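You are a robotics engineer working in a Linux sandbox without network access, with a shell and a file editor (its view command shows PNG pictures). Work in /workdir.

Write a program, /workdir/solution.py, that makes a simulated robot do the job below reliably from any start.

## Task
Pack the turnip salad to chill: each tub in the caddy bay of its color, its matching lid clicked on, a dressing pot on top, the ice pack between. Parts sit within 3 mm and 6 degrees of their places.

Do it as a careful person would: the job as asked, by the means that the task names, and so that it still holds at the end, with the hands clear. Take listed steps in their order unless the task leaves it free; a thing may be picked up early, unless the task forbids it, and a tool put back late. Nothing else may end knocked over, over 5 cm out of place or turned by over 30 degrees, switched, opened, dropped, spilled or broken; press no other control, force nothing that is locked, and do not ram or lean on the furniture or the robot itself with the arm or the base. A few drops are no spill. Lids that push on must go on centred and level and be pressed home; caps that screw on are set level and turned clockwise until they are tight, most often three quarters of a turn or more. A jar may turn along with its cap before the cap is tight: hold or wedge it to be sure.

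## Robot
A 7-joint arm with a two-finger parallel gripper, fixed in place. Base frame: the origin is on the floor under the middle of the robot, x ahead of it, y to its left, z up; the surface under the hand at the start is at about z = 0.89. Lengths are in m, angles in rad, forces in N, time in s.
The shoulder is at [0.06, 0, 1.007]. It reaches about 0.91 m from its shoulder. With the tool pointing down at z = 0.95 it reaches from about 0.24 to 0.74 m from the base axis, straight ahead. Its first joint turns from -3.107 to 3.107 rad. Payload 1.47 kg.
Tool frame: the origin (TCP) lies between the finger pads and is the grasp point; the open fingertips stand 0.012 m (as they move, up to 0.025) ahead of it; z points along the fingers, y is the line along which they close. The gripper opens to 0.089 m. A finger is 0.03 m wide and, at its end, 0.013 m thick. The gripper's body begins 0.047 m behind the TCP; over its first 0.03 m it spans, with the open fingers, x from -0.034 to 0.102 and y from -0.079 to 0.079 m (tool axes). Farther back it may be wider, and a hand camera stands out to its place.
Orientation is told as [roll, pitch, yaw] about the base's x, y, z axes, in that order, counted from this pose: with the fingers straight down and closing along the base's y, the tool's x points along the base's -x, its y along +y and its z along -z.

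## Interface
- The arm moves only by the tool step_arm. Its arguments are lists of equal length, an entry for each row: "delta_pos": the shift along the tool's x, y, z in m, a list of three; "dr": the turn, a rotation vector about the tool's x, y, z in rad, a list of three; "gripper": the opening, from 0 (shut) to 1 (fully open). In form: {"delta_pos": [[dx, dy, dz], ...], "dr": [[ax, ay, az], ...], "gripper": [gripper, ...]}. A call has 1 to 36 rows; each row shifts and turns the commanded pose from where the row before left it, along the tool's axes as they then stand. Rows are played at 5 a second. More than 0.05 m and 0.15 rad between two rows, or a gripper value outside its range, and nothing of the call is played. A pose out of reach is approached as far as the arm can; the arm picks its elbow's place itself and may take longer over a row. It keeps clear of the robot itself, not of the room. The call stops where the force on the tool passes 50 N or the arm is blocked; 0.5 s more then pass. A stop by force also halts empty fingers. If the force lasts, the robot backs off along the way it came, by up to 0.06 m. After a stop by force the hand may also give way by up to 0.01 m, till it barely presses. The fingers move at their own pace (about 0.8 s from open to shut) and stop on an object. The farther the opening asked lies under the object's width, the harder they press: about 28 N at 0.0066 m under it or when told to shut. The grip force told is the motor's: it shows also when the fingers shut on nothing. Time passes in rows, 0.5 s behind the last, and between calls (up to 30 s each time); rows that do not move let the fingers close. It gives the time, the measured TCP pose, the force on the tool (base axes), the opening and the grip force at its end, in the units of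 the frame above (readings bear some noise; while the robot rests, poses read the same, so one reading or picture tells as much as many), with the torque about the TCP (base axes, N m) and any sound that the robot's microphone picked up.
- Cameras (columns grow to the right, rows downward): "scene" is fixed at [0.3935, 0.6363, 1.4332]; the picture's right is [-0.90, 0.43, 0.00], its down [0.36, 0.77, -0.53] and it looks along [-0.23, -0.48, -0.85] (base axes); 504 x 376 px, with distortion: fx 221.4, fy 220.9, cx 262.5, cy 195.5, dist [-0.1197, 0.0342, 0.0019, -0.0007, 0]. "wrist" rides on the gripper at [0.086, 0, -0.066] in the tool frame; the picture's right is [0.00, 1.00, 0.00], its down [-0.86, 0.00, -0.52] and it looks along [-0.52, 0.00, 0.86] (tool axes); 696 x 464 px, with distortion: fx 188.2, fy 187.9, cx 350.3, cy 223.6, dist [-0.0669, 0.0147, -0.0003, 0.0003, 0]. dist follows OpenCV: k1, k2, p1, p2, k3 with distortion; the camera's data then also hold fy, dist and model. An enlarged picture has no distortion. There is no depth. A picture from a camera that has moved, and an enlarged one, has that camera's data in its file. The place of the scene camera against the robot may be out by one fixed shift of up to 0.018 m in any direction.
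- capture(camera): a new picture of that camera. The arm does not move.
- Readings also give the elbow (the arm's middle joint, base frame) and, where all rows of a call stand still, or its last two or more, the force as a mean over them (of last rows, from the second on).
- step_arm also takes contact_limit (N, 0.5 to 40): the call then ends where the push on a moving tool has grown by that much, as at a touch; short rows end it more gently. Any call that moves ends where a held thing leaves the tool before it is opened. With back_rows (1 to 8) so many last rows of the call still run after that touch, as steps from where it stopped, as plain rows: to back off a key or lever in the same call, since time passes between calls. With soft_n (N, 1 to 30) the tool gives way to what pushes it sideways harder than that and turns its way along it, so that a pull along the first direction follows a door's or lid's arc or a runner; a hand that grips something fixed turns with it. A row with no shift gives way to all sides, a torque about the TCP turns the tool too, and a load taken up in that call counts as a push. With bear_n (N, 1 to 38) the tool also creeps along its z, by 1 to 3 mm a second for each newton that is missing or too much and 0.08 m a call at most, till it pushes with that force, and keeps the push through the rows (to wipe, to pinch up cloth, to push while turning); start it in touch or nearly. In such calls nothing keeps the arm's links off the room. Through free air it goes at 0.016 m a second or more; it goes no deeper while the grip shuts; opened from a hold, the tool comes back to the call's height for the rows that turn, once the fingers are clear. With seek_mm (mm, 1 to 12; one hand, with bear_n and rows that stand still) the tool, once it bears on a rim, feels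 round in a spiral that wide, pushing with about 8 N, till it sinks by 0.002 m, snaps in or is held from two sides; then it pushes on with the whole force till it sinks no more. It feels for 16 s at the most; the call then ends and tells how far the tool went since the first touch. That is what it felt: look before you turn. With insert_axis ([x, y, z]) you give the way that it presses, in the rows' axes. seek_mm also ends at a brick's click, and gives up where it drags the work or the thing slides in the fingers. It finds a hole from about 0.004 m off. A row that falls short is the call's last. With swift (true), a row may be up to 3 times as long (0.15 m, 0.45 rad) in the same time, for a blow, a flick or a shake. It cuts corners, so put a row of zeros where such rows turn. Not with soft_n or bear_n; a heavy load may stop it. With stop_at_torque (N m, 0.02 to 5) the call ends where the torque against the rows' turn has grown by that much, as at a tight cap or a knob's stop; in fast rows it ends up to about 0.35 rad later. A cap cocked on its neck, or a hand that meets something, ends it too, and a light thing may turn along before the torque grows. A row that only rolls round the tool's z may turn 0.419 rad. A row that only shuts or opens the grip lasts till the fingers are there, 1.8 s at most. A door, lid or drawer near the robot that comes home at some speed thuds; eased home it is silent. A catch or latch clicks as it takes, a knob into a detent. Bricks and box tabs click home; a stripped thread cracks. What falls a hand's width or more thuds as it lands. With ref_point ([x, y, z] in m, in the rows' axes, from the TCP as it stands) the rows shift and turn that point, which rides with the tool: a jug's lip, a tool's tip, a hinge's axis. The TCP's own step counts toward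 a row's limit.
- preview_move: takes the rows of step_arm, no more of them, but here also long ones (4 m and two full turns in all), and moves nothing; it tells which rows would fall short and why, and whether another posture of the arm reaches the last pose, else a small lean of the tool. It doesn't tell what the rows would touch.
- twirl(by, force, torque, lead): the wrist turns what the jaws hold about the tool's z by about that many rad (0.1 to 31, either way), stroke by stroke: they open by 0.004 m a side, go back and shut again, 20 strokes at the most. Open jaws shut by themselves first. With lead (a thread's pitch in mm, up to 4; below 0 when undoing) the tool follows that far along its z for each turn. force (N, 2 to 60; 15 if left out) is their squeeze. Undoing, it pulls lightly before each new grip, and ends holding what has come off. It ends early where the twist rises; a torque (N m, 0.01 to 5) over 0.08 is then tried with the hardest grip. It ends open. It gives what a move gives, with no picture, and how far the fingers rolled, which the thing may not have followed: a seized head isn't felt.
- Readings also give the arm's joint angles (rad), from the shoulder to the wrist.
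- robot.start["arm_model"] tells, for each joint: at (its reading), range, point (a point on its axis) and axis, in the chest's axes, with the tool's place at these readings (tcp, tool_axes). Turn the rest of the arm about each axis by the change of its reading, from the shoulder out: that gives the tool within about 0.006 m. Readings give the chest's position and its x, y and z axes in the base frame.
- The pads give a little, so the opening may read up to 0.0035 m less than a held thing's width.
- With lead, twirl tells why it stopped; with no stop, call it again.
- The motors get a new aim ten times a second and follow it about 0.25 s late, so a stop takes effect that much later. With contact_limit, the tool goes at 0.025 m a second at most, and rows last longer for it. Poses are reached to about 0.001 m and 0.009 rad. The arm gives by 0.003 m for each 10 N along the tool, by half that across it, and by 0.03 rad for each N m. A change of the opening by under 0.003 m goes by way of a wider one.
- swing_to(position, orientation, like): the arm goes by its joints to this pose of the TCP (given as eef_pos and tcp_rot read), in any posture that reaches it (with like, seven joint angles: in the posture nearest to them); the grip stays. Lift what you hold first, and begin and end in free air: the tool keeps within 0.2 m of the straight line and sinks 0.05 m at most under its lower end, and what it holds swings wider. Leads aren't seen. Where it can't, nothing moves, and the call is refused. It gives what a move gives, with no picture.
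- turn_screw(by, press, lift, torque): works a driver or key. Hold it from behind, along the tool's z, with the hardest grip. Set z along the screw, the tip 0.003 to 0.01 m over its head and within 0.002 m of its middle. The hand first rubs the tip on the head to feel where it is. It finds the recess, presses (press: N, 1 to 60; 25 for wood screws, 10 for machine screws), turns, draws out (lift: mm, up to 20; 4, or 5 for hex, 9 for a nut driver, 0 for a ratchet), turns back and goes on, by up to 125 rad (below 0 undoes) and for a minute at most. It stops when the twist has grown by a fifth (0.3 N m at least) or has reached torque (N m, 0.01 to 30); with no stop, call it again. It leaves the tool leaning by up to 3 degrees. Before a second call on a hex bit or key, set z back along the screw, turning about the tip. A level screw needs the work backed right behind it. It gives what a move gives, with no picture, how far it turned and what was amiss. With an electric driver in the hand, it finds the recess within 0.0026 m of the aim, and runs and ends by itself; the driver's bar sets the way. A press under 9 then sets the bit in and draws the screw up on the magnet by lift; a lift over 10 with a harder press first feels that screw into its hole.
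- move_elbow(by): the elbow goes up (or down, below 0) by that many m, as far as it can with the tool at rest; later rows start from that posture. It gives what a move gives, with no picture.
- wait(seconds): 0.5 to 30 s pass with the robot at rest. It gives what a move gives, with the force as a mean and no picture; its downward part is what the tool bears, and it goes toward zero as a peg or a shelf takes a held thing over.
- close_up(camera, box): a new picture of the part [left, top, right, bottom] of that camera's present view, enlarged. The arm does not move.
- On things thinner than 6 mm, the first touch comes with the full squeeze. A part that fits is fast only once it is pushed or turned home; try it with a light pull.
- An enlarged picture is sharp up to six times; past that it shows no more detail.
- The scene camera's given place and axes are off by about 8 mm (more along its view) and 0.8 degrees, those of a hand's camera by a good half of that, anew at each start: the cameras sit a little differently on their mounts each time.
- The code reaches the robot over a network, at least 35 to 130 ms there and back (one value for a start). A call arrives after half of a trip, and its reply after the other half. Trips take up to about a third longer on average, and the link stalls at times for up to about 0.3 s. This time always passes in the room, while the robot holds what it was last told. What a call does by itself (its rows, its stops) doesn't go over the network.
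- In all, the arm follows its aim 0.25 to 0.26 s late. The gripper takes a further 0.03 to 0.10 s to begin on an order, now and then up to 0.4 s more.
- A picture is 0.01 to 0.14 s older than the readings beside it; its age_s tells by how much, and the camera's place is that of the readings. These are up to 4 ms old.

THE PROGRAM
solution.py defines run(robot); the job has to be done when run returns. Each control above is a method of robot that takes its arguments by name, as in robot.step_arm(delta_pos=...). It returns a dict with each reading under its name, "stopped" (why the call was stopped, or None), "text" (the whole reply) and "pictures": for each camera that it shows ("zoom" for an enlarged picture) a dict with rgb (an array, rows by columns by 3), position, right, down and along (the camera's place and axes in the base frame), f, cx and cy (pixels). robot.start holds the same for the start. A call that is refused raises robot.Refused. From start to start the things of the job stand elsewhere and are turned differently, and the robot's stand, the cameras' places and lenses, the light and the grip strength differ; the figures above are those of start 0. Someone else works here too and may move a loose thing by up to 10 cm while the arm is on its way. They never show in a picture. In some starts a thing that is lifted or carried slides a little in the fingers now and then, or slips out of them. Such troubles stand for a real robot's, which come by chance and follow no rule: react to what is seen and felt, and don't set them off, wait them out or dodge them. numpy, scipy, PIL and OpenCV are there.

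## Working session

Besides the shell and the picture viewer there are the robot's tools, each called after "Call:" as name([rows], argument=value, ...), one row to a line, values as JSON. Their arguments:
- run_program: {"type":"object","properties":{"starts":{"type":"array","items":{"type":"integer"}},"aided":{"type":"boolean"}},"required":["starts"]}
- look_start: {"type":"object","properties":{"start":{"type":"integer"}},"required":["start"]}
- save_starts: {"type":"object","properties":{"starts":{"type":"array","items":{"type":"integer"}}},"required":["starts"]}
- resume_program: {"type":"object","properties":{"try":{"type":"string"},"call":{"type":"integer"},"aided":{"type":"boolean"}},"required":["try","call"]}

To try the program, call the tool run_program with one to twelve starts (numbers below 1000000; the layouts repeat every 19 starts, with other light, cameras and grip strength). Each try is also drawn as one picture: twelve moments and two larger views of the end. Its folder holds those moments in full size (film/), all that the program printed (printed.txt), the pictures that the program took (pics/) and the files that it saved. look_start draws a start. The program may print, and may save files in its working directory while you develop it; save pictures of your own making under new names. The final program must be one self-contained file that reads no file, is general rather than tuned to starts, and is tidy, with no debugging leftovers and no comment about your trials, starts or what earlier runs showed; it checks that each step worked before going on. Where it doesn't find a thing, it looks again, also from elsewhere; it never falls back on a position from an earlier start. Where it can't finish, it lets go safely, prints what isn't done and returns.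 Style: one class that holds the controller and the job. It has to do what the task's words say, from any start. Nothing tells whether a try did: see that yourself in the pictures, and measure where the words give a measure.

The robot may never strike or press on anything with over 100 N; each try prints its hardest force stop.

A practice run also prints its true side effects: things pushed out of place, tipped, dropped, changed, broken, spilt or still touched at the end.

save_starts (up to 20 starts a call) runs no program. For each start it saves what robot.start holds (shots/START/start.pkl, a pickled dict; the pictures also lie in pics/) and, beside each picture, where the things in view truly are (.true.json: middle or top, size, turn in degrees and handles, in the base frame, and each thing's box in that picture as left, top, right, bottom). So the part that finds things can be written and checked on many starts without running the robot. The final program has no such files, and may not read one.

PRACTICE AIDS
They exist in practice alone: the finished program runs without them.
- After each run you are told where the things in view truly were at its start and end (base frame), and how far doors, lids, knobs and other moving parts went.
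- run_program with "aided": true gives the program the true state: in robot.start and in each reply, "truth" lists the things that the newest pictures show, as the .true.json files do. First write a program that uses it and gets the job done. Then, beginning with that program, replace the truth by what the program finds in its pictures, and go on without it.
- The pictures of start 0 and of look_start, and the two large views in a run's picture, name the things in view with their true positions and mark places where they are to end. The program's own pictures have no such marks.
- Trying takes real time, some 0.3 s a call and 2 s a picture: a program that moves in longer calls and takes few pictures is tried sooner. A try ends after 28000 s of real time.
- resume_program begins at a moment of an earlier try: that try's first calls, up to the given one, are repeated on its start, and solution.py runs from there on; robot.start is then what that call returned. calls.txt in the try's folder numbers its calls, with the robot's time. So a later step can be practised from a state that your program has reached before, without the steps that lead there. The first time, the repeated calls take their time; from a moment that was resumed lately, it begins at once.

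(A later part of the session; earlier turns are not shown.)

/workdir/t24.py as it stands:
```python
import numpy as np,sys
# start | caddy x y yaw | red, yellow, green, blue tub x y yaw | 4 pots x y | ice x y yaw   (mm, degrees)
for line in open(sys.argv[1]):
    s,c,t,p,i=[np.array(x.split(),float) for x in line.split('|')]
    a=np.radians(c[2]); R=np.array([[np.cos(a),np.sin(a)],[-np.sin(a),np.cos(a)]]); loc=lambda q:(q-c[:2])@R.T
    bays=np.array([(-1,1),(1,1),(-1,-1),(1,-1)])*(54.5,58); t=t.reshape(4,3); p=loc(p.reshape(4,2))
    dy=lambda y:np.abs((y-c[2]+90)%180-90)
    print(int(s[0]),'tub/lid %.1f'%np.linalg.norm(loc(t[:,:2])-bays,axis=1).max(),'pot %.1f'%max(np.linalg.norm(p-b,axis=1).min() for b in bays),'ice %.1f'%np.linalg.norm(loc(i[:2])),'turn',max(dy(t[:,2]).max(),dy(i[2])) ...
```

Call:
run_program(starts=[1014,1015,1016,1017,1018,2345,31337,77777,123456,500001,765432,999999])

```text
start 1014: the program ran to its end; ended at 525 s after 397 calls; force stops 0; side effects: none; picture: runs/027_start1014/film.png
truly, at the start (base frame, m): stoneware caddy middle [0.503, 0.288, 0.905], turned -43.0 degrees; red salad tub middle [0.286, 0.448, 0.92], turned -43.0 degrees; dressing pot middle [0.339, 0.36, 0.913], turned -45.0 degrees; yellow salad tub middle [0.259, 0.605, 0.92], turned -44.0 degrees; dressing pot middle [0.372, 0.394, 0.913], turned -45.0 degrees; green salad tub middle [0.351, 0.513, 0.92], turned -45.0 degrees; dressing pot middle [0.405, 0.427, 0.913], turned -45.0 degrees; blue salad tub middle [0.194, 0.54, 0.92], turned -46.0 degrees; dressing pot middle [0.439, 0.46, 0.913], turned -45.0 degrees; ice pack middle [0.654, 0.148, 0.937], turned 46.0 degrees; red tub lid middle [0.854, 0.018, 0.904], turned -45.0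 degrees; yellow tub lid middle [0.789, -0.049, 0.904], turned -44.0 degrees; green tub lid middle [0.692, 0.045, 0.904], turned -43.0 degrees; blue tub lid middle [0.758, 0.112, 0.904], turned -42.0 degrees; tub tray middle [0.295, 0.504, 0.896], turned -45.0 degrees
truly, at the end (base frame, m): stoneware caddy middle [0.503, 0.288, 0.905], turned -43.0 degrees; red salad tub middle [0.502, 0.368, 0.925], turned -43.0 degrees; dressing pot middle [0.502, 0.368, 0.973], turned -45.0 degrees; yellow salad tub middle [0.583, 0.294, 0.925], turned -43.0 degrees; dressing pot middle [0.583, 0.294, 0.973], turned -75.0 degrees; green salad tub middle [0.424, 0.283, 0.925], turned -43.0 degrees; dressing pot middle [0.423, 0.283, 0.973], turned -45.0 degrees; blue salad tub middle [0.504, 0.209, 0.925], turned -42.0 degrees; dressing pot middle [0.504, 0.208, 0.973], turned -75.0 degrees; ice pack middle [0.504, 0.288, 0.942], turned 138.0 degrees; red tub lid middle [0.502, 0.368, 0.954], turned -43.0 degrees; yellow tub lid middle [0.583, 0.294, 0.954], turned -43.0 degrees; green tub lid middle [0.424, 0.283, 0.954], turned -43.0 degrees; blue tub lid middle [0.504, 0.209, 0.954], turned -42.0 degrees; sponge middle [0.799, 0.248, 0.906]; lid tray middle [0.751, 0.054, 0.896], turned -44.0 degrees
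truly, parts that move: processor speed dial turns from 0 (shut) to 100 (open) degrees: 0 at the start, 0 to 0 on the way, 0 at the end
packed the red tub
packed the yellow tub
packed the green tub
packed the blue tub
packed the red lid
packed the yellow lid
packed the green lid
packed the blue lid
packed the pot for the red lid
packed the pot for the yellow lid
packed the pot for the green lid
packed the pot for the blue lid
packed the ice pack
everything is packed

start 1015: the program ran to its end; ended at 464 s after 362 calls; force stops 0; side effects: none; picture: runs/027_start1015/film.png
truly, at the start (base frame, m): stoneware caddy middle [0.496, 0.35, 0.905], turned -42.0 degrees; red salad tub middle [0.263, 0.519, 0.92], turned -44.0 degrees; dressing pot middle [0.314, 0.431, 0.913], turned -46.0 degrees; yellow salad tub middle [0.238, 0.678, 0.92], turned -45.0 degrees; dressing pot middle [0.348, 0.464, 0.913], turned -46.0 degrees; green salad tub middle [0.329, 0.583, 0.92], turned -46.0 degrees; dressing pot middle [0.381, 0.497, 0.913], turned -46.0 degrees; blue salad tub middle [0.171, 0.614, 0.92], turned -47.0 degrees; dressing pot middle [0.415, 0.529, 0.913], turned -46.0 degrees; ice pack middle [0.636, 0.239, 0.937], turned 44.0 degrees; red tub lid middle [0.833, 0.103, 0.904], turned -47.0 degrees; yellow tub lid middle [0.765, 0.038, 0.904], turned -46.0 degrees; green tub lid middle [0.671, 0.135, 0.904], turned -45.0 degrees; blue tub lid middle [0.739, 0.2, 0.904], turned -44.0 degrees
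truly, at the end (base frame, m): stoneware caddy middle [0.496, 0.35, 0.905], turned -42.0 degrees; red salad tub middle [0.495, 0.43, 0.925], turned -42.0 degrees; dressing pot middle [0.417, 0.345, 0.973], turned -76.0 degrees; yellow salad tub middle [0.575, 0.356, 0.925], turned -42.0 degrees; dressing pot middle [0.496, 0.429, 0.973], turned -46.0 degrees; green salad tub middle [0.417, 0.345, 0.925], turned -43.0 degrees; dressing pot middle [0.576, 0.356, 0.973], turned -76.0 degrees; blue salad tub middle [0.497, 0.271, 0.925], turned -42.0 degrees; dressing pot middle [0.497, 0.271, 0.973], turned -76.0 degrees; ice pack middle [0.497, 0.349, 0.942], turned 137.0 degrees; red tub lid middle [0.495, 0.43, 0.954], turned -42.0 degrees; yellow tub lid middle [0.575, 0.356, 0.954], turned -42.0 degrees; green tub lid middle [0.417, 0.345, 0.954], turned -43.0 degrees; blue tub lid middle [0.497, 0.271, 0.954], turned -42.0 degrees; lid tray middle [0.73, 0.142, 0.896], turned -46.0 degrees; sponge middle [0.799, 0.319, 0.906]
truly, parts that move: processor speed dial turns from 0 (shut) to 100 (open) degrees: 0 at the start, 0 to 0 on the way, 0 at the end
packed the red tub
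packed the yellow tub
packed the green tub
packed the blue tub
packed the red lid
packed the yellow lid
packed the green lid
packed the blue lid
packed the pot for the red lid
packed the pot for the yellow lid
packed the pot for the green lid
packed the pot for the blue lid
packed the ice pack
everything is packed

start 1016: the program ran to its end; ended at 495 s after 378 calls; force stops 0; side effects: none; picture: runs/027_start1016/film.png
truly, at the start (base frame, m): stoneware caddy middle [0.437, 0.356, 0.905], turned -45.0 degrees; red salad tub middle [0.203, 0.509, 0.92], turned -44.0 degrees; dressing pot middle [0.254, 0.42, 0.913], turned -46.0 degrees; yellow salad tub middle [0.18, 0.667, 0.92], turned -45.0 degrees; dressing pot middle [0.288, 0.453, 0.913], turned -46.0 degrees; green salad tub middle [0.27, 0.572, 0.92], turned -46.0 degrees; dressing pot middle [0.322, 0.485, 0.913], turned -46.0 degrees; blue salad tub middle [0.113, 0.604, 0.92], turned -47.0 degrees; dressing pot middle [0.356, 0.518, 0.913], turned -46.0 degrees; ice pack middle [0.6, 0.215, 0.937], turned 45.0 degrees; red tub lid middle [0.799, 0.083, 0.904], turned -46.0 degrees; yellow tub lid middle [0.733, 0.017, 0.904], turned -45.0 degrees; green tub lid middle [0.637, 0.112, 0.904], turned -44.0 degrees; blue tub lid middle [0.703, 0.179, 0.904], turned -43.0 degrees; lid tray middle [0.696, 0.12, 0.896], turned -45.0 degrees
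truly, at the end (base frame, m): stoneware caddy middle [0.437, 0.356, 0.905], turned -45.0 degrees; red salad tub middle [0.44, 0.436, 0.925], turned -45.0 degrees; dressing pot middle [0.357, 0.353, 0.973], turned -83.0 degrees; yellow salad tub middle [0.517, 0.357, 0.925], turned -45.0 degrees; dressing pot middle [0.433, 0.277, 0.973], turned -76.0 degrees; green salad tub middle [0.357, 0.353, 0.925], turned -45.0 degrees; dressing pot middle [0.44, 0.436, 0.973], turned -46.0 degrees; blue salad tub middle [0.434, 0.276, 0.925], turned -45.0 degrees; dressing pot middle [0.518, 0.357, 0.973], turned -82.0 degrees; ice pack middle [0.437, 0.356, 0.942], turned 135.0 degrees; red tub lid middle [0.44, 0.436, 0.954], turned -45.0 degrees; yellow tub lid middle [0.517, 0.357, 0.954], turned -45.0 degrees; green tub lid middle [0.357, 0.353, 0.954], turned -45.0 degrees; blue tub lid middle [0.434, 0.276, 0.954], turned -45.0 degrees; sponge middle [0.728, 0.318, 0.906]; lid tray middle [0.696, 0.12, 0.896], turned -45.0 degrees
truly, parts that move: processor speed dial turns from 0 (shut) to 100 (open) degrees: 0 at the start, 0 to 0 on the way, 0 at the end
packed the red tub
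packed the yellow tub
packed the green tub
packed the blue tub
packed the red lid
packed the yellow lid
packed the green lid
packed the blue lid
packed the pot for the red lid
packed the pot for the yellow lid
packed the pot for the green lid
packed the pot for the blue lid
packed the ice pack
everything is packed

start 1017: the program ran to its end; ended at 500 s after 397 calls; force stops 0; side effects: none; picture: runs/027_start1017/film.png
truly, at the start (base frame, m): stoneware caddy middle [0.535, 0.33, 0.905], turned -45.0 degrees; red salad tub middle [0.322, 0.483, 0.92], turned -43.0 degrees; dressing pot middle [0.361, 0.395, 0.913], turned -140.0 degrees; yellow salad tub middle [0.294, 0.641, 0.92], turned -44.0 degrees; dressing pot middle [0.407, 0.429, 0.913], turned -45.0 degrees; green salad tub middle [0.387, 0.548, 0.92], turned -45.0 degrees; dressing pot middle [0.441, 0.462, 0.913], turned -45.0 degrees; blue salad tub middle [0.229, 0.576, 0.92], turned -46.0 degrees; dressing pot middle [0.474, 0.496, 0.913], turned -45.0 degrees; ice pack middle [0.674, 0.205, 0.937], turned 45.0 degrees; red tub lid middle [0.872, 0.071, 0.904], turned -46.0 degrees; yellow tub lid middle [0.805, 0.005, 0.904], turned -45.0 degrees; green tub lid middle [0.71, 0.102, 0.904], turned -44.0 degrees; blue tub lid middle [0.777, 0.168, 0.904], turned -43.0 degrees; tub tray middle [0.331, 0.539, 0.896], turned -45.0 degrees; processor speed dial middle [0.31, 0.769, 0.948], turned to 0.0 degrees (shut 0.0, open 100.0)
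truly, at the end (base frame, m): stoneware caddy middle [0.535, 0.33, 0.905], turned -45.0 degrees; red salad tub middle [0.537, 0.409, 0.925], turned -45.0 degrees; dressing pot middle [0.537, 0.409, 0.973], turned -139.0 degrees; yellow salad tub middle [0.614, 0.332, 0.925], turned -45.0 degrees; dressing pot middle [0.455, 0.326, 0.973], turned -45.0 degrees; green salad tub middle [0.455, 0.326, 0.925], turned -45.0 degrees; dressing pot middle [0.615, 0.332, 0.973], turned -75.0 degrees; blue salad tub middle [0.532, 0.249, 0.925], turned -45.0 degrees; dressing pot middle [0.532, 0.249, 0.973], turned -75.0 degrees; ice pack middle [0.535, 0.329, 0.942], turned 135.0 degrees; red tub lid middle [0.537, 0.409, 0.954], turned -45.0 degrees; yellow tub lid middle [0.614, 0.332, 0.954], turned -45.0 degrees; green tub lid middle [0.455, 0.326, 0.954], turned -45.0 degrees; blue tub lid middle [0.532, 0.249, 0.954], turned -45.0 degrees; lid tray middle [0.769, 0.109, 0.896], turned -45.0 degrees; sponge middle [0.834, 0.283, 0.906]
truly, parts that move: processor speed dial turns from 0 (shut) to 100 (open) degrees: 0 at the start, 0 to 0 on the way, 0 at the end
packed the red tub
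packed the yellow tub
packed the green tub
packed the blue tub
packed the red lid
packed the yellow lid
packed the green lid
packed the blue lid
packed the pot for the red lid
packed the pot for the yellow lid
packed the pot for the green lid
packed the pot for the blue lid
packed the ice pack
everything is packed

start 1018: the program ran to its end; ended at 490 s after 374 calls; force stops 0; side effects: none; picture: runs/027_start1018/film.png
truly, at the start (base frame, m): stoneware caddy middle [0.334, 0.252, 0.905], turned -45.0 degrees; red salad tub middle [0.098, 0.402, 0.92], turned -44.0 degrees; dressing pot middle [0.148, 0.314, 0.913], turned -46.0 degrees; yellow salad tub middle [0.074, 0.561, 0.92], turned -45.0 degrees; dressing pot middle [0.182, 0.346, 0.913], turned -46.0 degrees; green salad tub middle [0.164, 0.466, 0.92], turned -46.0 degrees; dressing pot middle [0.216, 0.379, 0.913], turned -46.0 degrees; blue salad tub middle [0.007, 0.497, 0.92], turned -47.0 degrees; dressing pot middle [0.25, 0.411, 0.913], turned -46.0 degrees; ice pack middle [0.478, 0.109, 0.937], turned 43.0 degrees; red tub lid middle [0.672, -0.031, 0.904], turned -48.0 degrees; yellow tub lid middle [0.603, -0.095, 0.904], turned -47.0 degrees; green tub lid middle [0.511, 0.004, 0.904], turned -46.0 degrees; blue tub lid middle [0.58, 0.068, 0.904], turned -45.0 degrees; tub tray middle [0.108, 0.458, 0.896], turned -46.0 degrees; salad bowl lid middle [0.37, 0.58, 0.9], turned 155.0 degrees
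truly, at the end (base frame, m): stoneware caddy middle [0.335, 0.252, 0.905], turned -45.0 degrees; red salad tub middle [0.337, 0.332, 0.925], turned -45.0 degrees; dressing pot middle [0.338, 0.332, 0.973], turned -76.0 degrees; yellow salad tub middle [0.414, 0.255, 0.925], turned -45.0 degrees; dressing pot middle [0.414, 0.255, 0.973], turned -76.0 degrees; green salad tub middle [0.255, 0.25, 0.925], turned -45.0 degrees; dressing pot middle [0.255, 0.249, 0.973], turned -76.0 degrees; blue salad tub middle [0.333, 0.173, 0.925], turned -45.0 degrees; dressing pot middle [0.333, 0.173, 0.973], turned -76.0 degrees; ice pack middle [0.335, 0.252, 0.942], turned 135.0 degrees; red tub lid middle [0.337, 0.332, 0.954], turned -45.0 degrees; yellow tub lid middle [0.414, 0.255, 0.954], turned -45.0 degrees; green tub lid middle [0.255, 0.249, 0.954], turned -45.0 degrees; blue tub lid middle [0.333, 0.173, 0.954], turned -45.0 degrees; sponge middle [0.622, 0.212, 0.906]; lid tray middle [0.57, 0.01, 0.896], turned -47.0 degrees
truly, parts that move: processor speed dial turns from 0 (shut) to 100 (open) degrees: 0 at the start, 0 to 0 on the way, 0 at the end
packed the red tub
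packed the yellow tub
packed the green tub
packed the blue tub
packed the red lid
packed the yellow lid
packed the green lid
the blue lid has moved
the blue lid does not sit in its place
packed the blue lid
packed the pot for the red lid
packed the pot for the yellow lid
packed the pot for the green lid
packed the pot for the blue lid
packed the ice pack
everything is packed

start 2345: the program ran to its end; ended at 521 s after 390 calls; force stops 0; side effects: none; picture: runs/027_start2345/film.png
truly, at the start (base frame, m): stoneware caddy middle [0.496, 0.35, 0.905], turned -42.0 degrees; red salad tub middle [0.263, 0.519, 0.92], turned -44.0 degrees; dressing pot middle [0.314, 0.431, 0.913], turned -46.0 degrees; yellow salad tub middle [0.238, 0.678, 0.92], turned -45.0 degrees; dressing pot middle [0.348, 0.464, 0.913], turned -46.0 degrees; green salad tub middle [0.329, 0.583, 0.92], turned -46.0 degrees; dressing pot middle [0.381, 0.497, 0.913], turned -46.0 degrees; blue salad tub middle [0.171, 0.614, 0.92], turned -47.0 degrees; dressing pot middle [0.415, 0.529, 0.913], turned -46.0 degrees; ice pack middle [0.636, 0.239, 0.937], turned 44.0 degrees; red tub lid middle [0.833, 0.103, 0.904], turned -47.0 degrees; yellow tub lid middle [0.765, 0.038, 0.904], turned -46.0 degrees; green tub lid middle [0.671, 0.135, 0.904], turned -45.0 degrees; blue tub lid middle [0.739, 0.2, 0.904], turned -44.0 degrees
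truly, at the end (base frame, m): stoneware caddy middle [0.496, 0.35, 0.905], turned -42.0 degrees; red salad tub middle [0.495, 0.43, 0.925], turned -43.0 degrees; dressing pot middle [0.495, 0.43, 0.973], turned -46.0 degrees; yellow salad tub middle [0.575, 0.356, 0.925], turned -43.0 degrees; dressing pot middle [0.416, 0.346, 0.973], turned -45.0 degrees; green salad tub middle [0.417, 0.345, 0.925], turned -42.0 degrees; dressing pot middle [0.496, 0.27, 0.973], turned -74.0 degrees; blue salad tub middle [0.497, 0.27, 0.925], turned -43.0 degrees; dressing pot middle [0.575, 0.356, 0.973], turned -76.0 degrees; ice pack middle [0.496, 0.35, 0.942], turned 138.0 degrees; red tub lid middle [0.495, 0.43, 0.954], turned -43.0 degrees; yellow tub lid middle [0.575, 0.356, 0.954], turned -42.0 degrees; green tub lid middle [0.417, 0.345, 0.954], turned -43.0 degrees; blue tub lid middle [0.497, 0.27, 0.954], turned -43.0 degrees; lid tray middle [0.73, 0.142, 0.896], turned -46.0 degrees; sponge middle [0.799, 0.319, 0.906]
truly, parts that move: processor speed dial turns from 0 (shut) to 100 (open) degrees: 0 at the start, 0 to 0 on the way, 0 at the end
packed the red tub
packed the yellow tub
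packed the green tub
packed the blue tub
packed the red lid
packed the yellow lid
packed the green lid
packed the blue lid
packed the pot for the red lid
packed the pot for the yellow lid
packed the pot for the green lid
packed the pot for the blue lid
packed the ice pack
everything is packed

start 31337: the program ran to its end; ended at 477 s after 361 calls; force stops 0; side effects: none; picture: runs/027_start31337/film.png
truly, at the start (base frame, m): stoneware caddy middle [0.37, 0.288, 0.905], turned -45.0 degrees; red salad tub middle [0.145, 0.448, 0.92], turned -43.0 degrees; dressing pot middle [0.197, 0.36, 0.913], turned -45.0 degrees; yellow salad tub middle [0.117, 0.605, 0.92], turned -44.0 degrees; dressing pot middle [0.231, 0.394, 0.913], turned -45.0 degrees; green salad tub middle [0.21, 0.513, 0.92], turned -45.0 degrees; dressing pot middle [0.264, 0.427, 0.913], turned -45.0 degrees; blue salad tub middle [0.063, 0.53, 0.92], turned 44.0 degrees; dressing pot middle [0.297, 0.46, 0.913], turned -45.0 degrees; ice pack middle [0.513, 0.139, 0.937], turned 49.0 degrees; red tub lid middle [0.72, 0.021, 0.904], turned -42.0 degrees; yellow tub lid middle [0.659, -0.05, 0.904], turned -41.0 degrees; green tub lid middle [0.557, 0.039, 0.904], turned -40.0 degrees; blue tub lid middle [0.619, 0.109, 0.904], turned -39.0 degrees
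truly, at the end (base frame, m): stoneware caddy middle [0.37, 0.288, 0.905], turned -45.0 degrees; red salad tub middle [0.372, 0.367, 0.925], turned -45.0 degrees; dressing pot middle [0.372, 0.367, 0.973], turned -75.0 degrees; yellow salad tub middle [0.45, 0.291, 0.925], turned -45.0 degrees; dressing pot middle [0.45, 0.291, 0.973], turned -77.0 degrees; green salad tub middle [0.29, 0.286, 0.925], turned -45.0 degrees; dressing pot middle [0.29, 0.286, 0.973], turned -48.0 degrees; blue salad tub middle [0.367, 0.209, 0.925], turned -45.0 degrees; dressing pot middle [0.367, 0.209, 0.973], turned -75.0 degrees; ice pack middle [0.37, 0.288, 0.942], turned 135.0 degrees; red tub lid middle [0.372, 0.367, 0.954], turned -45.0 degrees; yellow tub lid middle [0.45, 0.291, 0.954], turned -44.0 degrees; green tub lid middle [0.29, 0.286, 0.954], turned -45.0 degrees; blue tub lid middle [0.367, 0.209, 0.954], turned -45.0 degrees; sponge middle [0.658, 0.248, 0.906]; lid tray middle [0.615, 0.05, 0.896], turned -41.0 degrees
truly, parts that move: processor speed dial turns from 0 (shut) to 100 (open) degrees: 0 at the start, 0 to 0 on the way, 0 at the end
packed the red tub
found no free grasp on the yellow tub
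the yellow tub does not sit in its place
packed the green tub
packed the blue tub
packed the yellow tub
packed the red lid
packed the yellow lid
packed the green lid
packed the blue lid
packed the pot for the red lid
packed the pot for the yellow lid
packed the pot for the green lid
packed the pot for the blue lid
packed the ice pack
everything is packed

start 77777: the program ran to its end; ended at 491 s after 376 calls; force stops 0; side effects: none; picture: runs/027_start77777/film.png
truly, at the start (base frame, m): stoneware caddy middle [0.535, 0.33, 0.905], turned -45.0 degrees; red salad tub middle [0.322, 0.483, 0.92], turned -43.0 degrees; dressing pot middle [0.361, 0.395, 0.913], turned -140.0 degrees; yellow salad tub middle [0.294, 0.641, 0.92], turned -44.0 degrees; dressing pot middle [0.407, 0.429, 0.913], turned -45.0 degrees; green salad tub middle [0.387, 0.548, 0.92], turned -45.0 degrees; dressing pot middle [0.441, 0.462, 0.913], turned -45.0 degrees; blue salad tub middle [0.229, 0.576, 0.92], turned -46.0 degrees; dressing pot middle [0.474, 0.496, 0.913], turned -45.0 degrees; ice pack middle [0.674, 0.205, 0.937], turned 45.0 degrees; red tub lid middle [0.872, 0.071, 0.904], turned -46.0 degrees; yellow tub lid middle [0.805, 0.005, 0.904], turned -45.0 degrees; green tub lid middle [0.71, 0.102, 0.904], turned -44.0 degrees; blue tub lid middle [0.777, 0.168, 0.904], turned -43.0 degrees; tub tray middle [0.331, 0.539, 0.896], turned -45.0 degrees
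truly, at the end (base frame, m): stoneware caddy middle [0.535, 0.33, 0.905], turned -45.0 degrees; red salad tub middle [0.537, 0.409, 0.925], turned -44.0 degrees; dressing pot middle [0.455, 0.327, 0.973], turned -139.0 degrees; yellow salad tub middle [0.614, 0.333, 0.925], turned 135.0 degrees; dressing pot middle [0.615, 0.333, 0.973], turned -70.0 degrees; green salad tub middle [0.455, 0.327, 0.925], turned -45.0 degrees; dressing pot middle [0.537, 0.409, 0.973], turned -45.0 degrees; blue salad tub middle [0.533, 0.249, 0.925], turned -45.0 degrees; dressing pot middle [0.533, 0.249, 0.973], turned -75.0 degrees; ice pack middle [0.536, 0.33, 0.942], turned 135.0 degrees; red tub lid middle [0.537, 0.409, 0.954], turned -44.0 degrees; yellow tub lid middle [0.614, 0.333, 0.954], turned -45.0 degrees; green tub lid middle [0.455, 0.327, 0.954], turned -45.0 degrees; blue tub lid middle [0.533, 0.249, 0.954], turned -45.0 degrees; lid tray middle [0.769, 0.109, 0.896], turned -45.0 degrees; sponge middle [0.834, 0.283, 0.906]
truly, parts that move: processor speed dial turns from 0 (shut) to 100 (open) degrees: 0 at the start, 0 to 0 on the way, 0 at the end
the red tub slipped out of the fingers
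the red tub does not sit in its place
packed the yellow tub
packed the green tub
packed the blue tub
packed the red tub
packed the red lid
packed the yellow lid
packed the green lid
packed the blue lid
packed the pot for the red lid
packed the pot for the yellow lid
packed the pot for the green lid
packed the pot for the blue lid
packed the ice pack
everything is packed

start 123456: the program ran to its end; ended at 528 s after 389 calls; force stops 0; side effects: none; picture: runs/027_start123456/film.png
truly, at the start (base frame, m): stoneware caddy middle [0.334, 0.323, 0.905], turned -45.0 degrees; red salad tub middle [0.099, 0.474, 0.92], turned -42.0 degrees; dressing pot middle [0.153, 0.387, 0.913], turned -44.0 degrees; yellow salad tub middle [0.069, 0.631, 0.92], turned -43.0 degrees; dressing pot middle [0.186, 0.421, 0.913], turned -44.0 degrees; green salad tub middle [0.163, 0.54, 0.92], turned -44.0 degrees; dressing pot middle [0.218, 0.455, 0.913], turned -44.0 degrees; blue salad tub middle [0.005, 0.565, 0.92], turned -45.0 degrees; dressing pot middle [0.251, 0.489, 0.913], turned -44.0 degrees; ice pack middle [0.462, 0.213, 0.937], turned 40.0 degrees; red tub lid middle [0.647, 0.062, 0.904], turned -51.0 degrees; yellow tub lid middle [0.574, 0.002, 0.904], turned -50.0 degrees; green tub lid middle [0.488, 0.107, 0.904], turned -49.0 degrees; blue tub lid middle [0.561, 0.166, 0.904], turned -48.0 degrees; tub tray middle [0.107, 0.53, 0.896], turned -44.0 degrees; salad bowl lid middle [0.37, 0.651, 0.9], turned 155.0 degrees
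truly, at the end (base frame, m): stoneware caddy middle [0.334, 0.323, 0.905], turned -45.0 degrees; red salad tub middle [0.337, 0.402, 0.925], turned -45.0 degrees; dressing pot middle [0.337, 0.403, 0.973], turned -74.0 degrees; yellow salad tub middle [0.414, 0.326, 0.925], turned -44.0 degrees; dressing pot middle [0.415, 0.326, 0.973], turned -74.0 degrees; green salad tub middle [0.254, 0.322, 0.925], turned -45.0 degrees; dressing pot middle [0.253, 0.322, 0.973], turned -44.0 degrees; blue salad tub middle [0.332, 0.243, 0.925], turned -45.0 degrees; dressing pot middle [0.332, 0.243, 0.973], turned -70.0 degrees; ice pack middle [0.335, 0.324, 0.942], turned 135.0 degrees; red tub lid middle [0.337, 0.402, 0.954], turned -45.0 degrees; yellow tub lid middle [0.414, 0.326, 0.954], turned -44.0 degrees; green tub lid middle [0.254, 0.322, 0.954], turned -45.0 degrees; blue tub lid middle [0.332, 0.243, 0.954], turned -45.0 degrees; sponge middle [0.622, 0.283, 0.906]; lid tray middle [0.548, 0.109, 0.896], turned -50.0 degrees
truly, parts that move: processor speed dial turns from 0 (shut) to 100 (open) degrees: 0 at the start, 0 to 0 on the way, 0 at the end
packed the red tub
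packed the yellow tub
packed the green tub
packed the blue tub
packed the red lid
packed the yellow lid
packed the green lid
packed the blue lid
packed the pot for the red lid
packed the pot for the yellow lid
packed the pot for the green lid
packed the pot for the blue lid
packed the ice pack
everything is packed

start 500001: the program ran to its end; ended at 532 s after 393 calls; force stops 0; side effects: none; picture: runs/027_start500001/film.png
truly, at the start (base frame, m): stoneware caddy middle [0.476, 0.323, 0.905], turned -45.0 degrees; red salad tub middle [0.243, 0.47, 0.92], turned -44.0 degrees; dressing pot middle [0.295, 0.382, 0.913], turned -46.0 degrees; yellow salad tub middle [0.218, 0.628, 0.92], turned -45.0 degrees; dressing pot middle [0.329, 0.414, 0.913], turned -46.0 degrees; green salad tub middle [0.309, 0.534, 0.92], turned -46.0 degrees; dressing pot middle [0.362, 0.447, 0.913], turned -46.0 degrees; blue salad tub middle [0.164, 0.555, 0.92], turned 137.0 degrees; dressing pot middle [0.396, 0.48, 0.913], turned -46.0 degrees; ice pack middle [0.593, 0.196, 0.937], turned 47.0 degrees; red tub lid middle [0.797, 0.071, 0.904], turned -44.0 degrees; yellow tub lid middle [0.733, 0.002, 0.904], turned -43.0 degrees; green tub lid middle [0.634, 0.094, 0.904], turned -42.0 degrees; blue tub lid middle [0.698, 0.163, 0.904], turned -41.0 degrees; tub tray middle [0.253, 0.525, 0.896], turned -46.0 degrees
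truly, at the end (base frame, m): stoneware caddy middle [0.476, 0.323, 0.905], turned -45.0 degrees; red salad tub middle [0.478, 0.403, 0.925], turned -45.0 degrees; dressing pot middle [0.477, 0.403, 0.973], turned -46.0 degrees; yellow salad tub middle [0.555, 0.326, 0.925], turned -45.0 degrees; dressing pot middle [0.555, 0.326, 0.973], turned -76.0 degrees; green salad tub middle [0.396, 0.322, 0.925], turned -45.0 degrees; dressing pot middle [0.397, 0.321, 0.973], turned -42.0 degrees; blue salad tub middle [0.473, 0.245, 0.925], turned 136.0 degrees; dressing pot middle [0.473, 0.245, 0.973], turned -76.0 degrees; ice pack middle [0.476, 0.324, 0.942], turned 135.0 degrees; red tub lid middle [0.478, 0.403, 0.954], turned -45.0 degrees; yellow tub lid middle [0.555, 0.326, 0.954], turned -45.0 degrees; green tub lid middle [0.396, 0.322, 0.954], turned -45.0 degrees; blue tub lid middle [0.473, 0.245, 0.954], turned -44.0 degrees; lid tray middle [0.692, 0.104, 0.896], turned -43.0 degrees; sponge middle [0.764, 0.283, 0.906]
truly, parts that move: processor speed dial turns from 0 (shut) to 100 (open) degrees: 0 at the start, 0 to 0 on the way, 0 at the end
packed the red tub
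packed the yellow tub
packed the green tub
packed the blue tub
packed the red lid
packed the yellow lid
packed the green lid
packed the blue lid
packed the pot for the red lid
packed the pot for the yellow lid
packed the pot for the green lid
packed the pot for the blue lid
packed the ice pack
everything is packed

start 765432: the program ran to its end; ended at 473 s after 360 calls; force stops 0; side effects: none; picture: runs/027_start765432/film.png
truly, at the start (base frame, m): stoneware caddy middle [0.405, 0.323, 0.905], turned -45.0 degrees; red salad tub middle [0.168, 0.476, 0.92], turned -42.0 degrees; dressing pot middle [0.223, 0.39, 0.913], turned -44.0 degrees; yellow salad tub middle [0.137, 0.633, 0.92], turned -43.0 degrees; dressing pot middle [0.255, 0.424, 0.913], turned -44.0 degrees; green salad tub middle [0.232, 0.542, 0.92], turned -44.0 degrees; dressing pot middle [0.288, 0.458, 0.913], turned -44.0 degrees; blue salad tub middle [0.073, 0.566, 0.92], turned -45.0 degrees; dressing pot middle [0.32, 0.492, 0.913], turned -44.0 degrees; ice pack middle [0.539, 0.175, 0.937], turned 44.0 degrees; red tub lid middle [0.735, 0.039, 0.904], turned -47.0 degrees; yellow tub lid middle [0.667, -0.026, 0.904], turned -46.0 degrees; green tub lid middle [0.573, 0.071, 0.904], turned -45.0 degrees; blue tub lid middle [0.641, 0.136, 0.904], turned -44.0 degrees; tub tray middle [0.176, 0.532, 0.896], turned -44.0 degrees; processor speed dial middle [0.169, 0.768, 0.948], turned to 0.0 degrees (shut 0.0, open 100.0)
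truly, at the end (base frame, m): stoneware caddy middle [0.405, 0.323, 0.905], turned -45.0 degrees; red salad tub middle [0.407, 0.403, 0.925], turned -45.0 degrees; dressing pot middle [0.407, 0.402, 0.973], turned -74.0 degrees; yellow salad tub middle [0.484, 0.326, 0.925], turned -44.0 degrees; dressing pot middle [0.485, 0.326, 0.973], turned -74.0 degrees; green salad tub middle [0.325, 0.321, 0.925], turned -45.0 degrees; dressing pot middle [0.402, 0.244, 0.973], turned -73.0 degrees; blue salad tub middle [0.402, 0.244, 0.925], turned -45.0 degrees; dressing pot middle [0.325, 0.322, 0.973], turned -44.0 degrees; ice pack middle [0.405, 0.324, 0.942], turned 135.0 degrees; red tub lid middle [0.407, 0.403, 0.954], turned -45.0 degrees; yellow tub lid middle [0.484, 0.326, 0.954], turned -44.0 degrees; green tub lid middle [0.325, 0.321, 0.954], turned -45.0 degrees; blue tub lid middle [0.402, 0.244, 0.954], turned -45.0 degrees; sponge middle [0.693, 0.283, 0.906]; lid tray middle [0.632, 0.078, 0.896], turned -46.0 degrees
truly, parts that move: processor speed dial turns from 0 (shut) to 100 (open) degrees: 0 at the start, 0 to 0 on the way, 0 at the end
packed the red tub
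packed the yellow tub
packed the green tub
packed the blue tub
packed the red lid
packed the yellow lid
packed the green lid
packed the blue lid
packed the pot for the red lid
packed the pot for the yellow lid
packed the pot for the green lid
packed the pot for the blue lid
packed the ice pack
everything is packed

start 999999: the program ran to its end; ended at 509 s after 387 calls; force stops 0; side effects: none; picture: runs/027_start999999/film.png
truly, at the start (base frame, m): stoneware caddy middle [0.535, 0.33, 0.905], turned -45.0 degrees; red salad tub middle [0.322, 0.483, 0.92], turned -43.0 degrees; dressing pot middle [0.361, 0.395, 0.913], turned -140.0 degrees; yellow salad tub middle [0.294, 0.641, 0.92], turned -44.0 degrees; dressing pot middle [0.407, 0.429, 0.913], turned -45.0 degrees; green salad tub middle [0.387, 0.548, 0.92], turned -45.0 degrees; dressing pot middle [0.441, 0.462, 0.913], turned -45.0 degrees; blue salad tub middle [0.229, 0.576, 0.92], turned -46.0 degrees; dressing pot middle [0.474, 0.496, 0.913], turned -45.0 degrees; ice pack middle [0.674, 0.205, 0.937], turned 45.0 degrees; red tub lid middle [0.872, 0.071, 0.904], turned -46.0 degrees; yellow tub lid middle [0.805, 0.005, 0.904], turned -45.0 degrees; green tub lid middle [0.71, 0.102, 0.904], turned -44.0 degrees; blue tub lid middle [0.777, 0.168, 0.904], turned -43.0 degrees
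truly, at the end (base frame, m): stoneware caddy middle [0.535, 0.33, 0.905], turned -45.0 degrees; red salad tub middle [0.537, 0.409, 0.925], turned -45.0 degrees; dressing pot middle [0.533, 0.25, 0.973], turned -169.0 degrees; yellow salad tub middle [0.614, 0.333, 0.925], turned -44.0 degrees; dressing pot middle [0.456, 0.327, 0.973], turned -45.0 degrees; green salad tub middle [0.456, 0.327, 0.925], turned -45.0 degrees; dressing pot middle [0.538, 0.41, 0.973], turned -45.0 degrees; blue salad tub middle [0.533, 0.25, 0.925], turned -45.0 degrees; dressing pot middle [0.614, 0.332, 0.973], turned -73.0 degrees; ice pack middle [0.536, 0.33, 0.942], turned 135.0 degrees; red tub lid middle [0.537, 0.409, 0.954], turned -45.0 degrees; yellow tub lid middle [0.614, 0.333, 0.954], turned -44.0 degrees; green tub lid middle [0.456, 0.327, 0.954], turned -45.0 degrees; blue tub lid middle [0.533, 0.25, 0.954], turned -45.0 degrees; lid tray middle [0.769, 0.109, 0.896], turned -45.0 degrees; sponge middle [0.834, 0.283, 0.906]
truly, parts that move: processor speed dial turns from 0 (shut) to 100 (open) degrees: 0 at the start, 0 to 0 on the way, 0 at the end
packed the red tub
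packed the yellow tub
packed the green tub
packed the blue tub
packed the red lid
packed the yellow lid
packed the green lid
packed the blue lid
packed the pot for the red lid
packed the pot for the yellow lid
packed the pot for the green lid
packed the pot for the blue lid
packed the ice pack
everything is packed
```

```bash
cd /workdir && cat > ends2.txt <<'E'
1014|503 288 -43|502 368 -43 583 294 -43 424 283 -43 504 209 -42|502 368 583 294 423 283 504 208|504 288 138
1015|496 350 -42|495 430 -42 575 356 -42 417 345 -43 497 271 -42|417 345 496 429 576 356 497 271|497 349 137
1016|437 356 -45|440 436 -45 517 357 -45 357 353 -45 434 276 -45|357 353 433 277 440 436 518 357|437 356 135
1017|535 330 -45|537 409 -45 614 332 -45 455 326 -45 532 249 -45|537 409 455 326 615 332 532 249|535 329 135
1018|335 252 -45|337 332 -45 414 255 -45 255 249 -45 333 173 -45|338 332 414 255 255 249 333 173|335 252 135
2345|496 350 -42|495 430 -43 575 356 -43 417 345 -43 497 270 -43|495 430 416 346 496 270 575 356|496 350 138
31337|370 288 -45|372 367 -45 450 291 -44 290 286 -45 367 209 -45|372 367 450 291 290 286 367 209|370 288 135
77777|535 330 -45|537 409 -44 614 333 135 455 327 -45 533 249 -45|455 327 615 333 537 409 533 249|536 330 135
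123456|334 323 -45|337 402 -45 414 326 -44 254 322 -45 332 243 -45|337 403 415 326 253 322 332 243|335 324 135
500001|476 323 -45|478 403 -45 555 326 -45 396 322 -45 473 245 136|477 403 555 326 397 321 473 245|476 324 135
765432|405 323 -45|407 403 -45 484 326 -44 325 321 -45 402 244 -45|407 402 485 326 402 244 325 322|405 324 135
999999|535 330 -45|537 409 -45 614 333 -44 456 327 -45 533 250 -45|533 250 456 327 538 410 614 332|536 330 135
E
python3 t24.py ends2.txt; sed -n 22,45p runs/027_start77777/calls.txt; ls runs/027_start77777/pics | sed -n 1,50p | grep png | tr '\n' ' '
```

```text
1014 tub/lid 1.0 pot 1.0 ice 1.0 turn 1.0
1015 tub/lid 1.7 pot 1.8 ice 1.4 turn 1.0
1016 tub/lid 1.5 pot 2.1 ice 0.0 turn 0.0
1017 tub/lid 1.6 pot 1.6 ice 1.0 turn 0.0
1018 tub/lid 0.8 pot 0.8 ice 0.0 turn 0.0
2345 tub/lid 1.7 pot 2.7 ice 0.0 turn 1.0
31337 tub/lid 0.8 pot 0.8 ice 0.0 turn 1.0
77777 tub/lid 1.5 pot 1.5 ice 1.0 turn 1.0
123456 tub/lid 1.5 pot 2.1 ice 1.4 turn 1.0
500001 tub/lid 1.6 pot 1.6 ice 1.0 turn 1.0
765432 tub/lid 0.8 pot 1.5 ice 1.0 turn 1.0
999999 tub/lid 0.8 pot 0.8 ice 1.0 turn 1.0
22 44.0 s close_up
23 47.9 s step_arm
24 48.0 s close_up
25 49.3 s step_arm
26 50.6 s swing_to
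27 53.9 s step_arm
28 53.9 s close_up
29 55.6 s step_arm
30 55.6 s close_up
31 58.0 s step_arm
32 58.8 s step_arm
33 59.5 s step_arm
34 61.1 s step_arm
35 63.2 s step_arm
36 65.0 s step_arm
37 65.1 s close_up
38 69.1 s step_arm
39 69.2 s close_up
40 71.3 s step_arm
41 71.4 s close_up
42 74.6 s step_arm
43 74.7 s close_up
44 79.2 s step_arm
45 79.3 s close_up
000_scene.png 000_wrist.png 003_zoom.png 005_zoom.png 008_zoom.png 010_zoom.png 013_zoom.png 015_zoom.png 018_zoom.png 023_zoom.png 029_zoom.png 031_zoom.png 036_zoom.png 039_zoom.png 047_zoom.png 050_zoom.png 052_zoom.png 055_zoom.png 057_zoom.png 060_zoom.png 069_zoom.png 071_zoom.png 084_zoom.png 087_zoom.png 089_zoom.png 
```

```bash
cd /workdir && python3 - <<'E'
import cv2,glob,numpy as np
sel=[f'runs/027_start77777/pics/{n:03d}_zoom.png' for n in (36,39,47,50,52,55)]
ims=[cv2.resize(cv2.imread(f),(600,400)) for f in sel]
cv2.imwrite('v/a.png',np.vstack([np.hstack(ims[i:i+3]) for i in (0,3)]))
E
```

```text
(no output)
```

View /workdir/v/a.png

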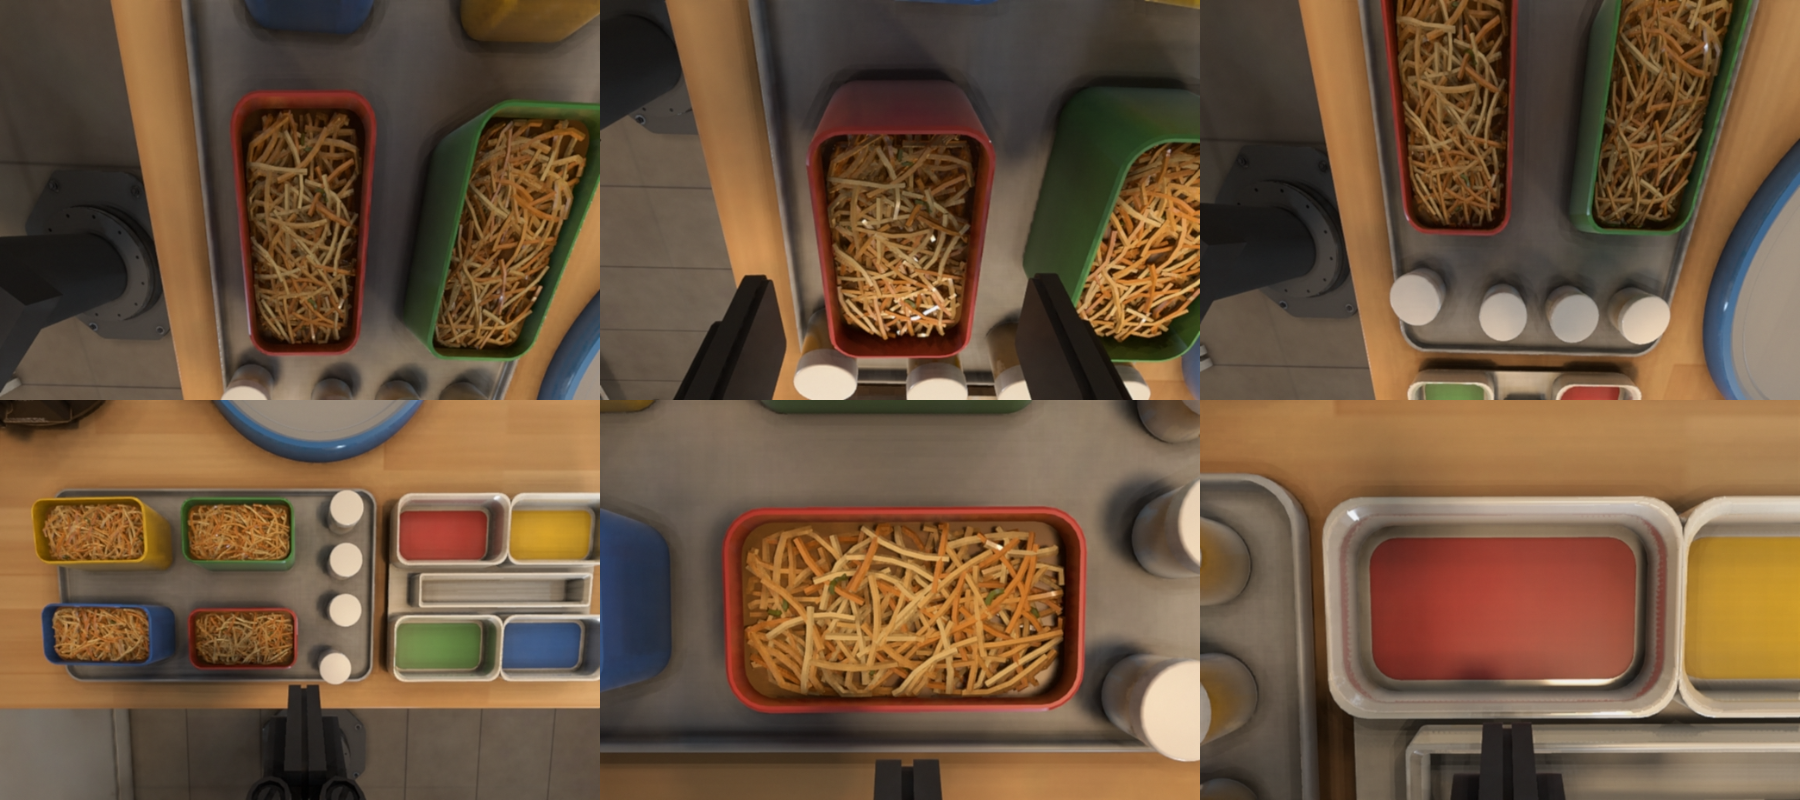

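```bash
cd /workdir && cmp solution.py runs/027_start999999/solution.py && cmp solution.py runs/025_start1000/solution.py && echo identical; grep -cE "pickle|truth|open\(|class Dev" solution.py; grep -n "^class \|^def run" solution.py; cat runs/02[567]_start*/printed.txt | grep -v "^packed the" | sort | uniq -c
```

```text
identical
0
492:class SaladPacker:
1173:def run(robot):
     26 everything is packed
      2 found no free grasp on the yellow tub
      2 the blue lid does not sit in its place
      2 the blue lid has moved
      1 the green lid does not sit in its place
      1 the green lid has moved
      1 the pot for the red lid does not sit in its place
      1 the pot for the red lid has moved
      1 the red tub does not sit in its place
      1 the red tub slipped out of the fingers
      2 the yellow tub does not sit in its place
```

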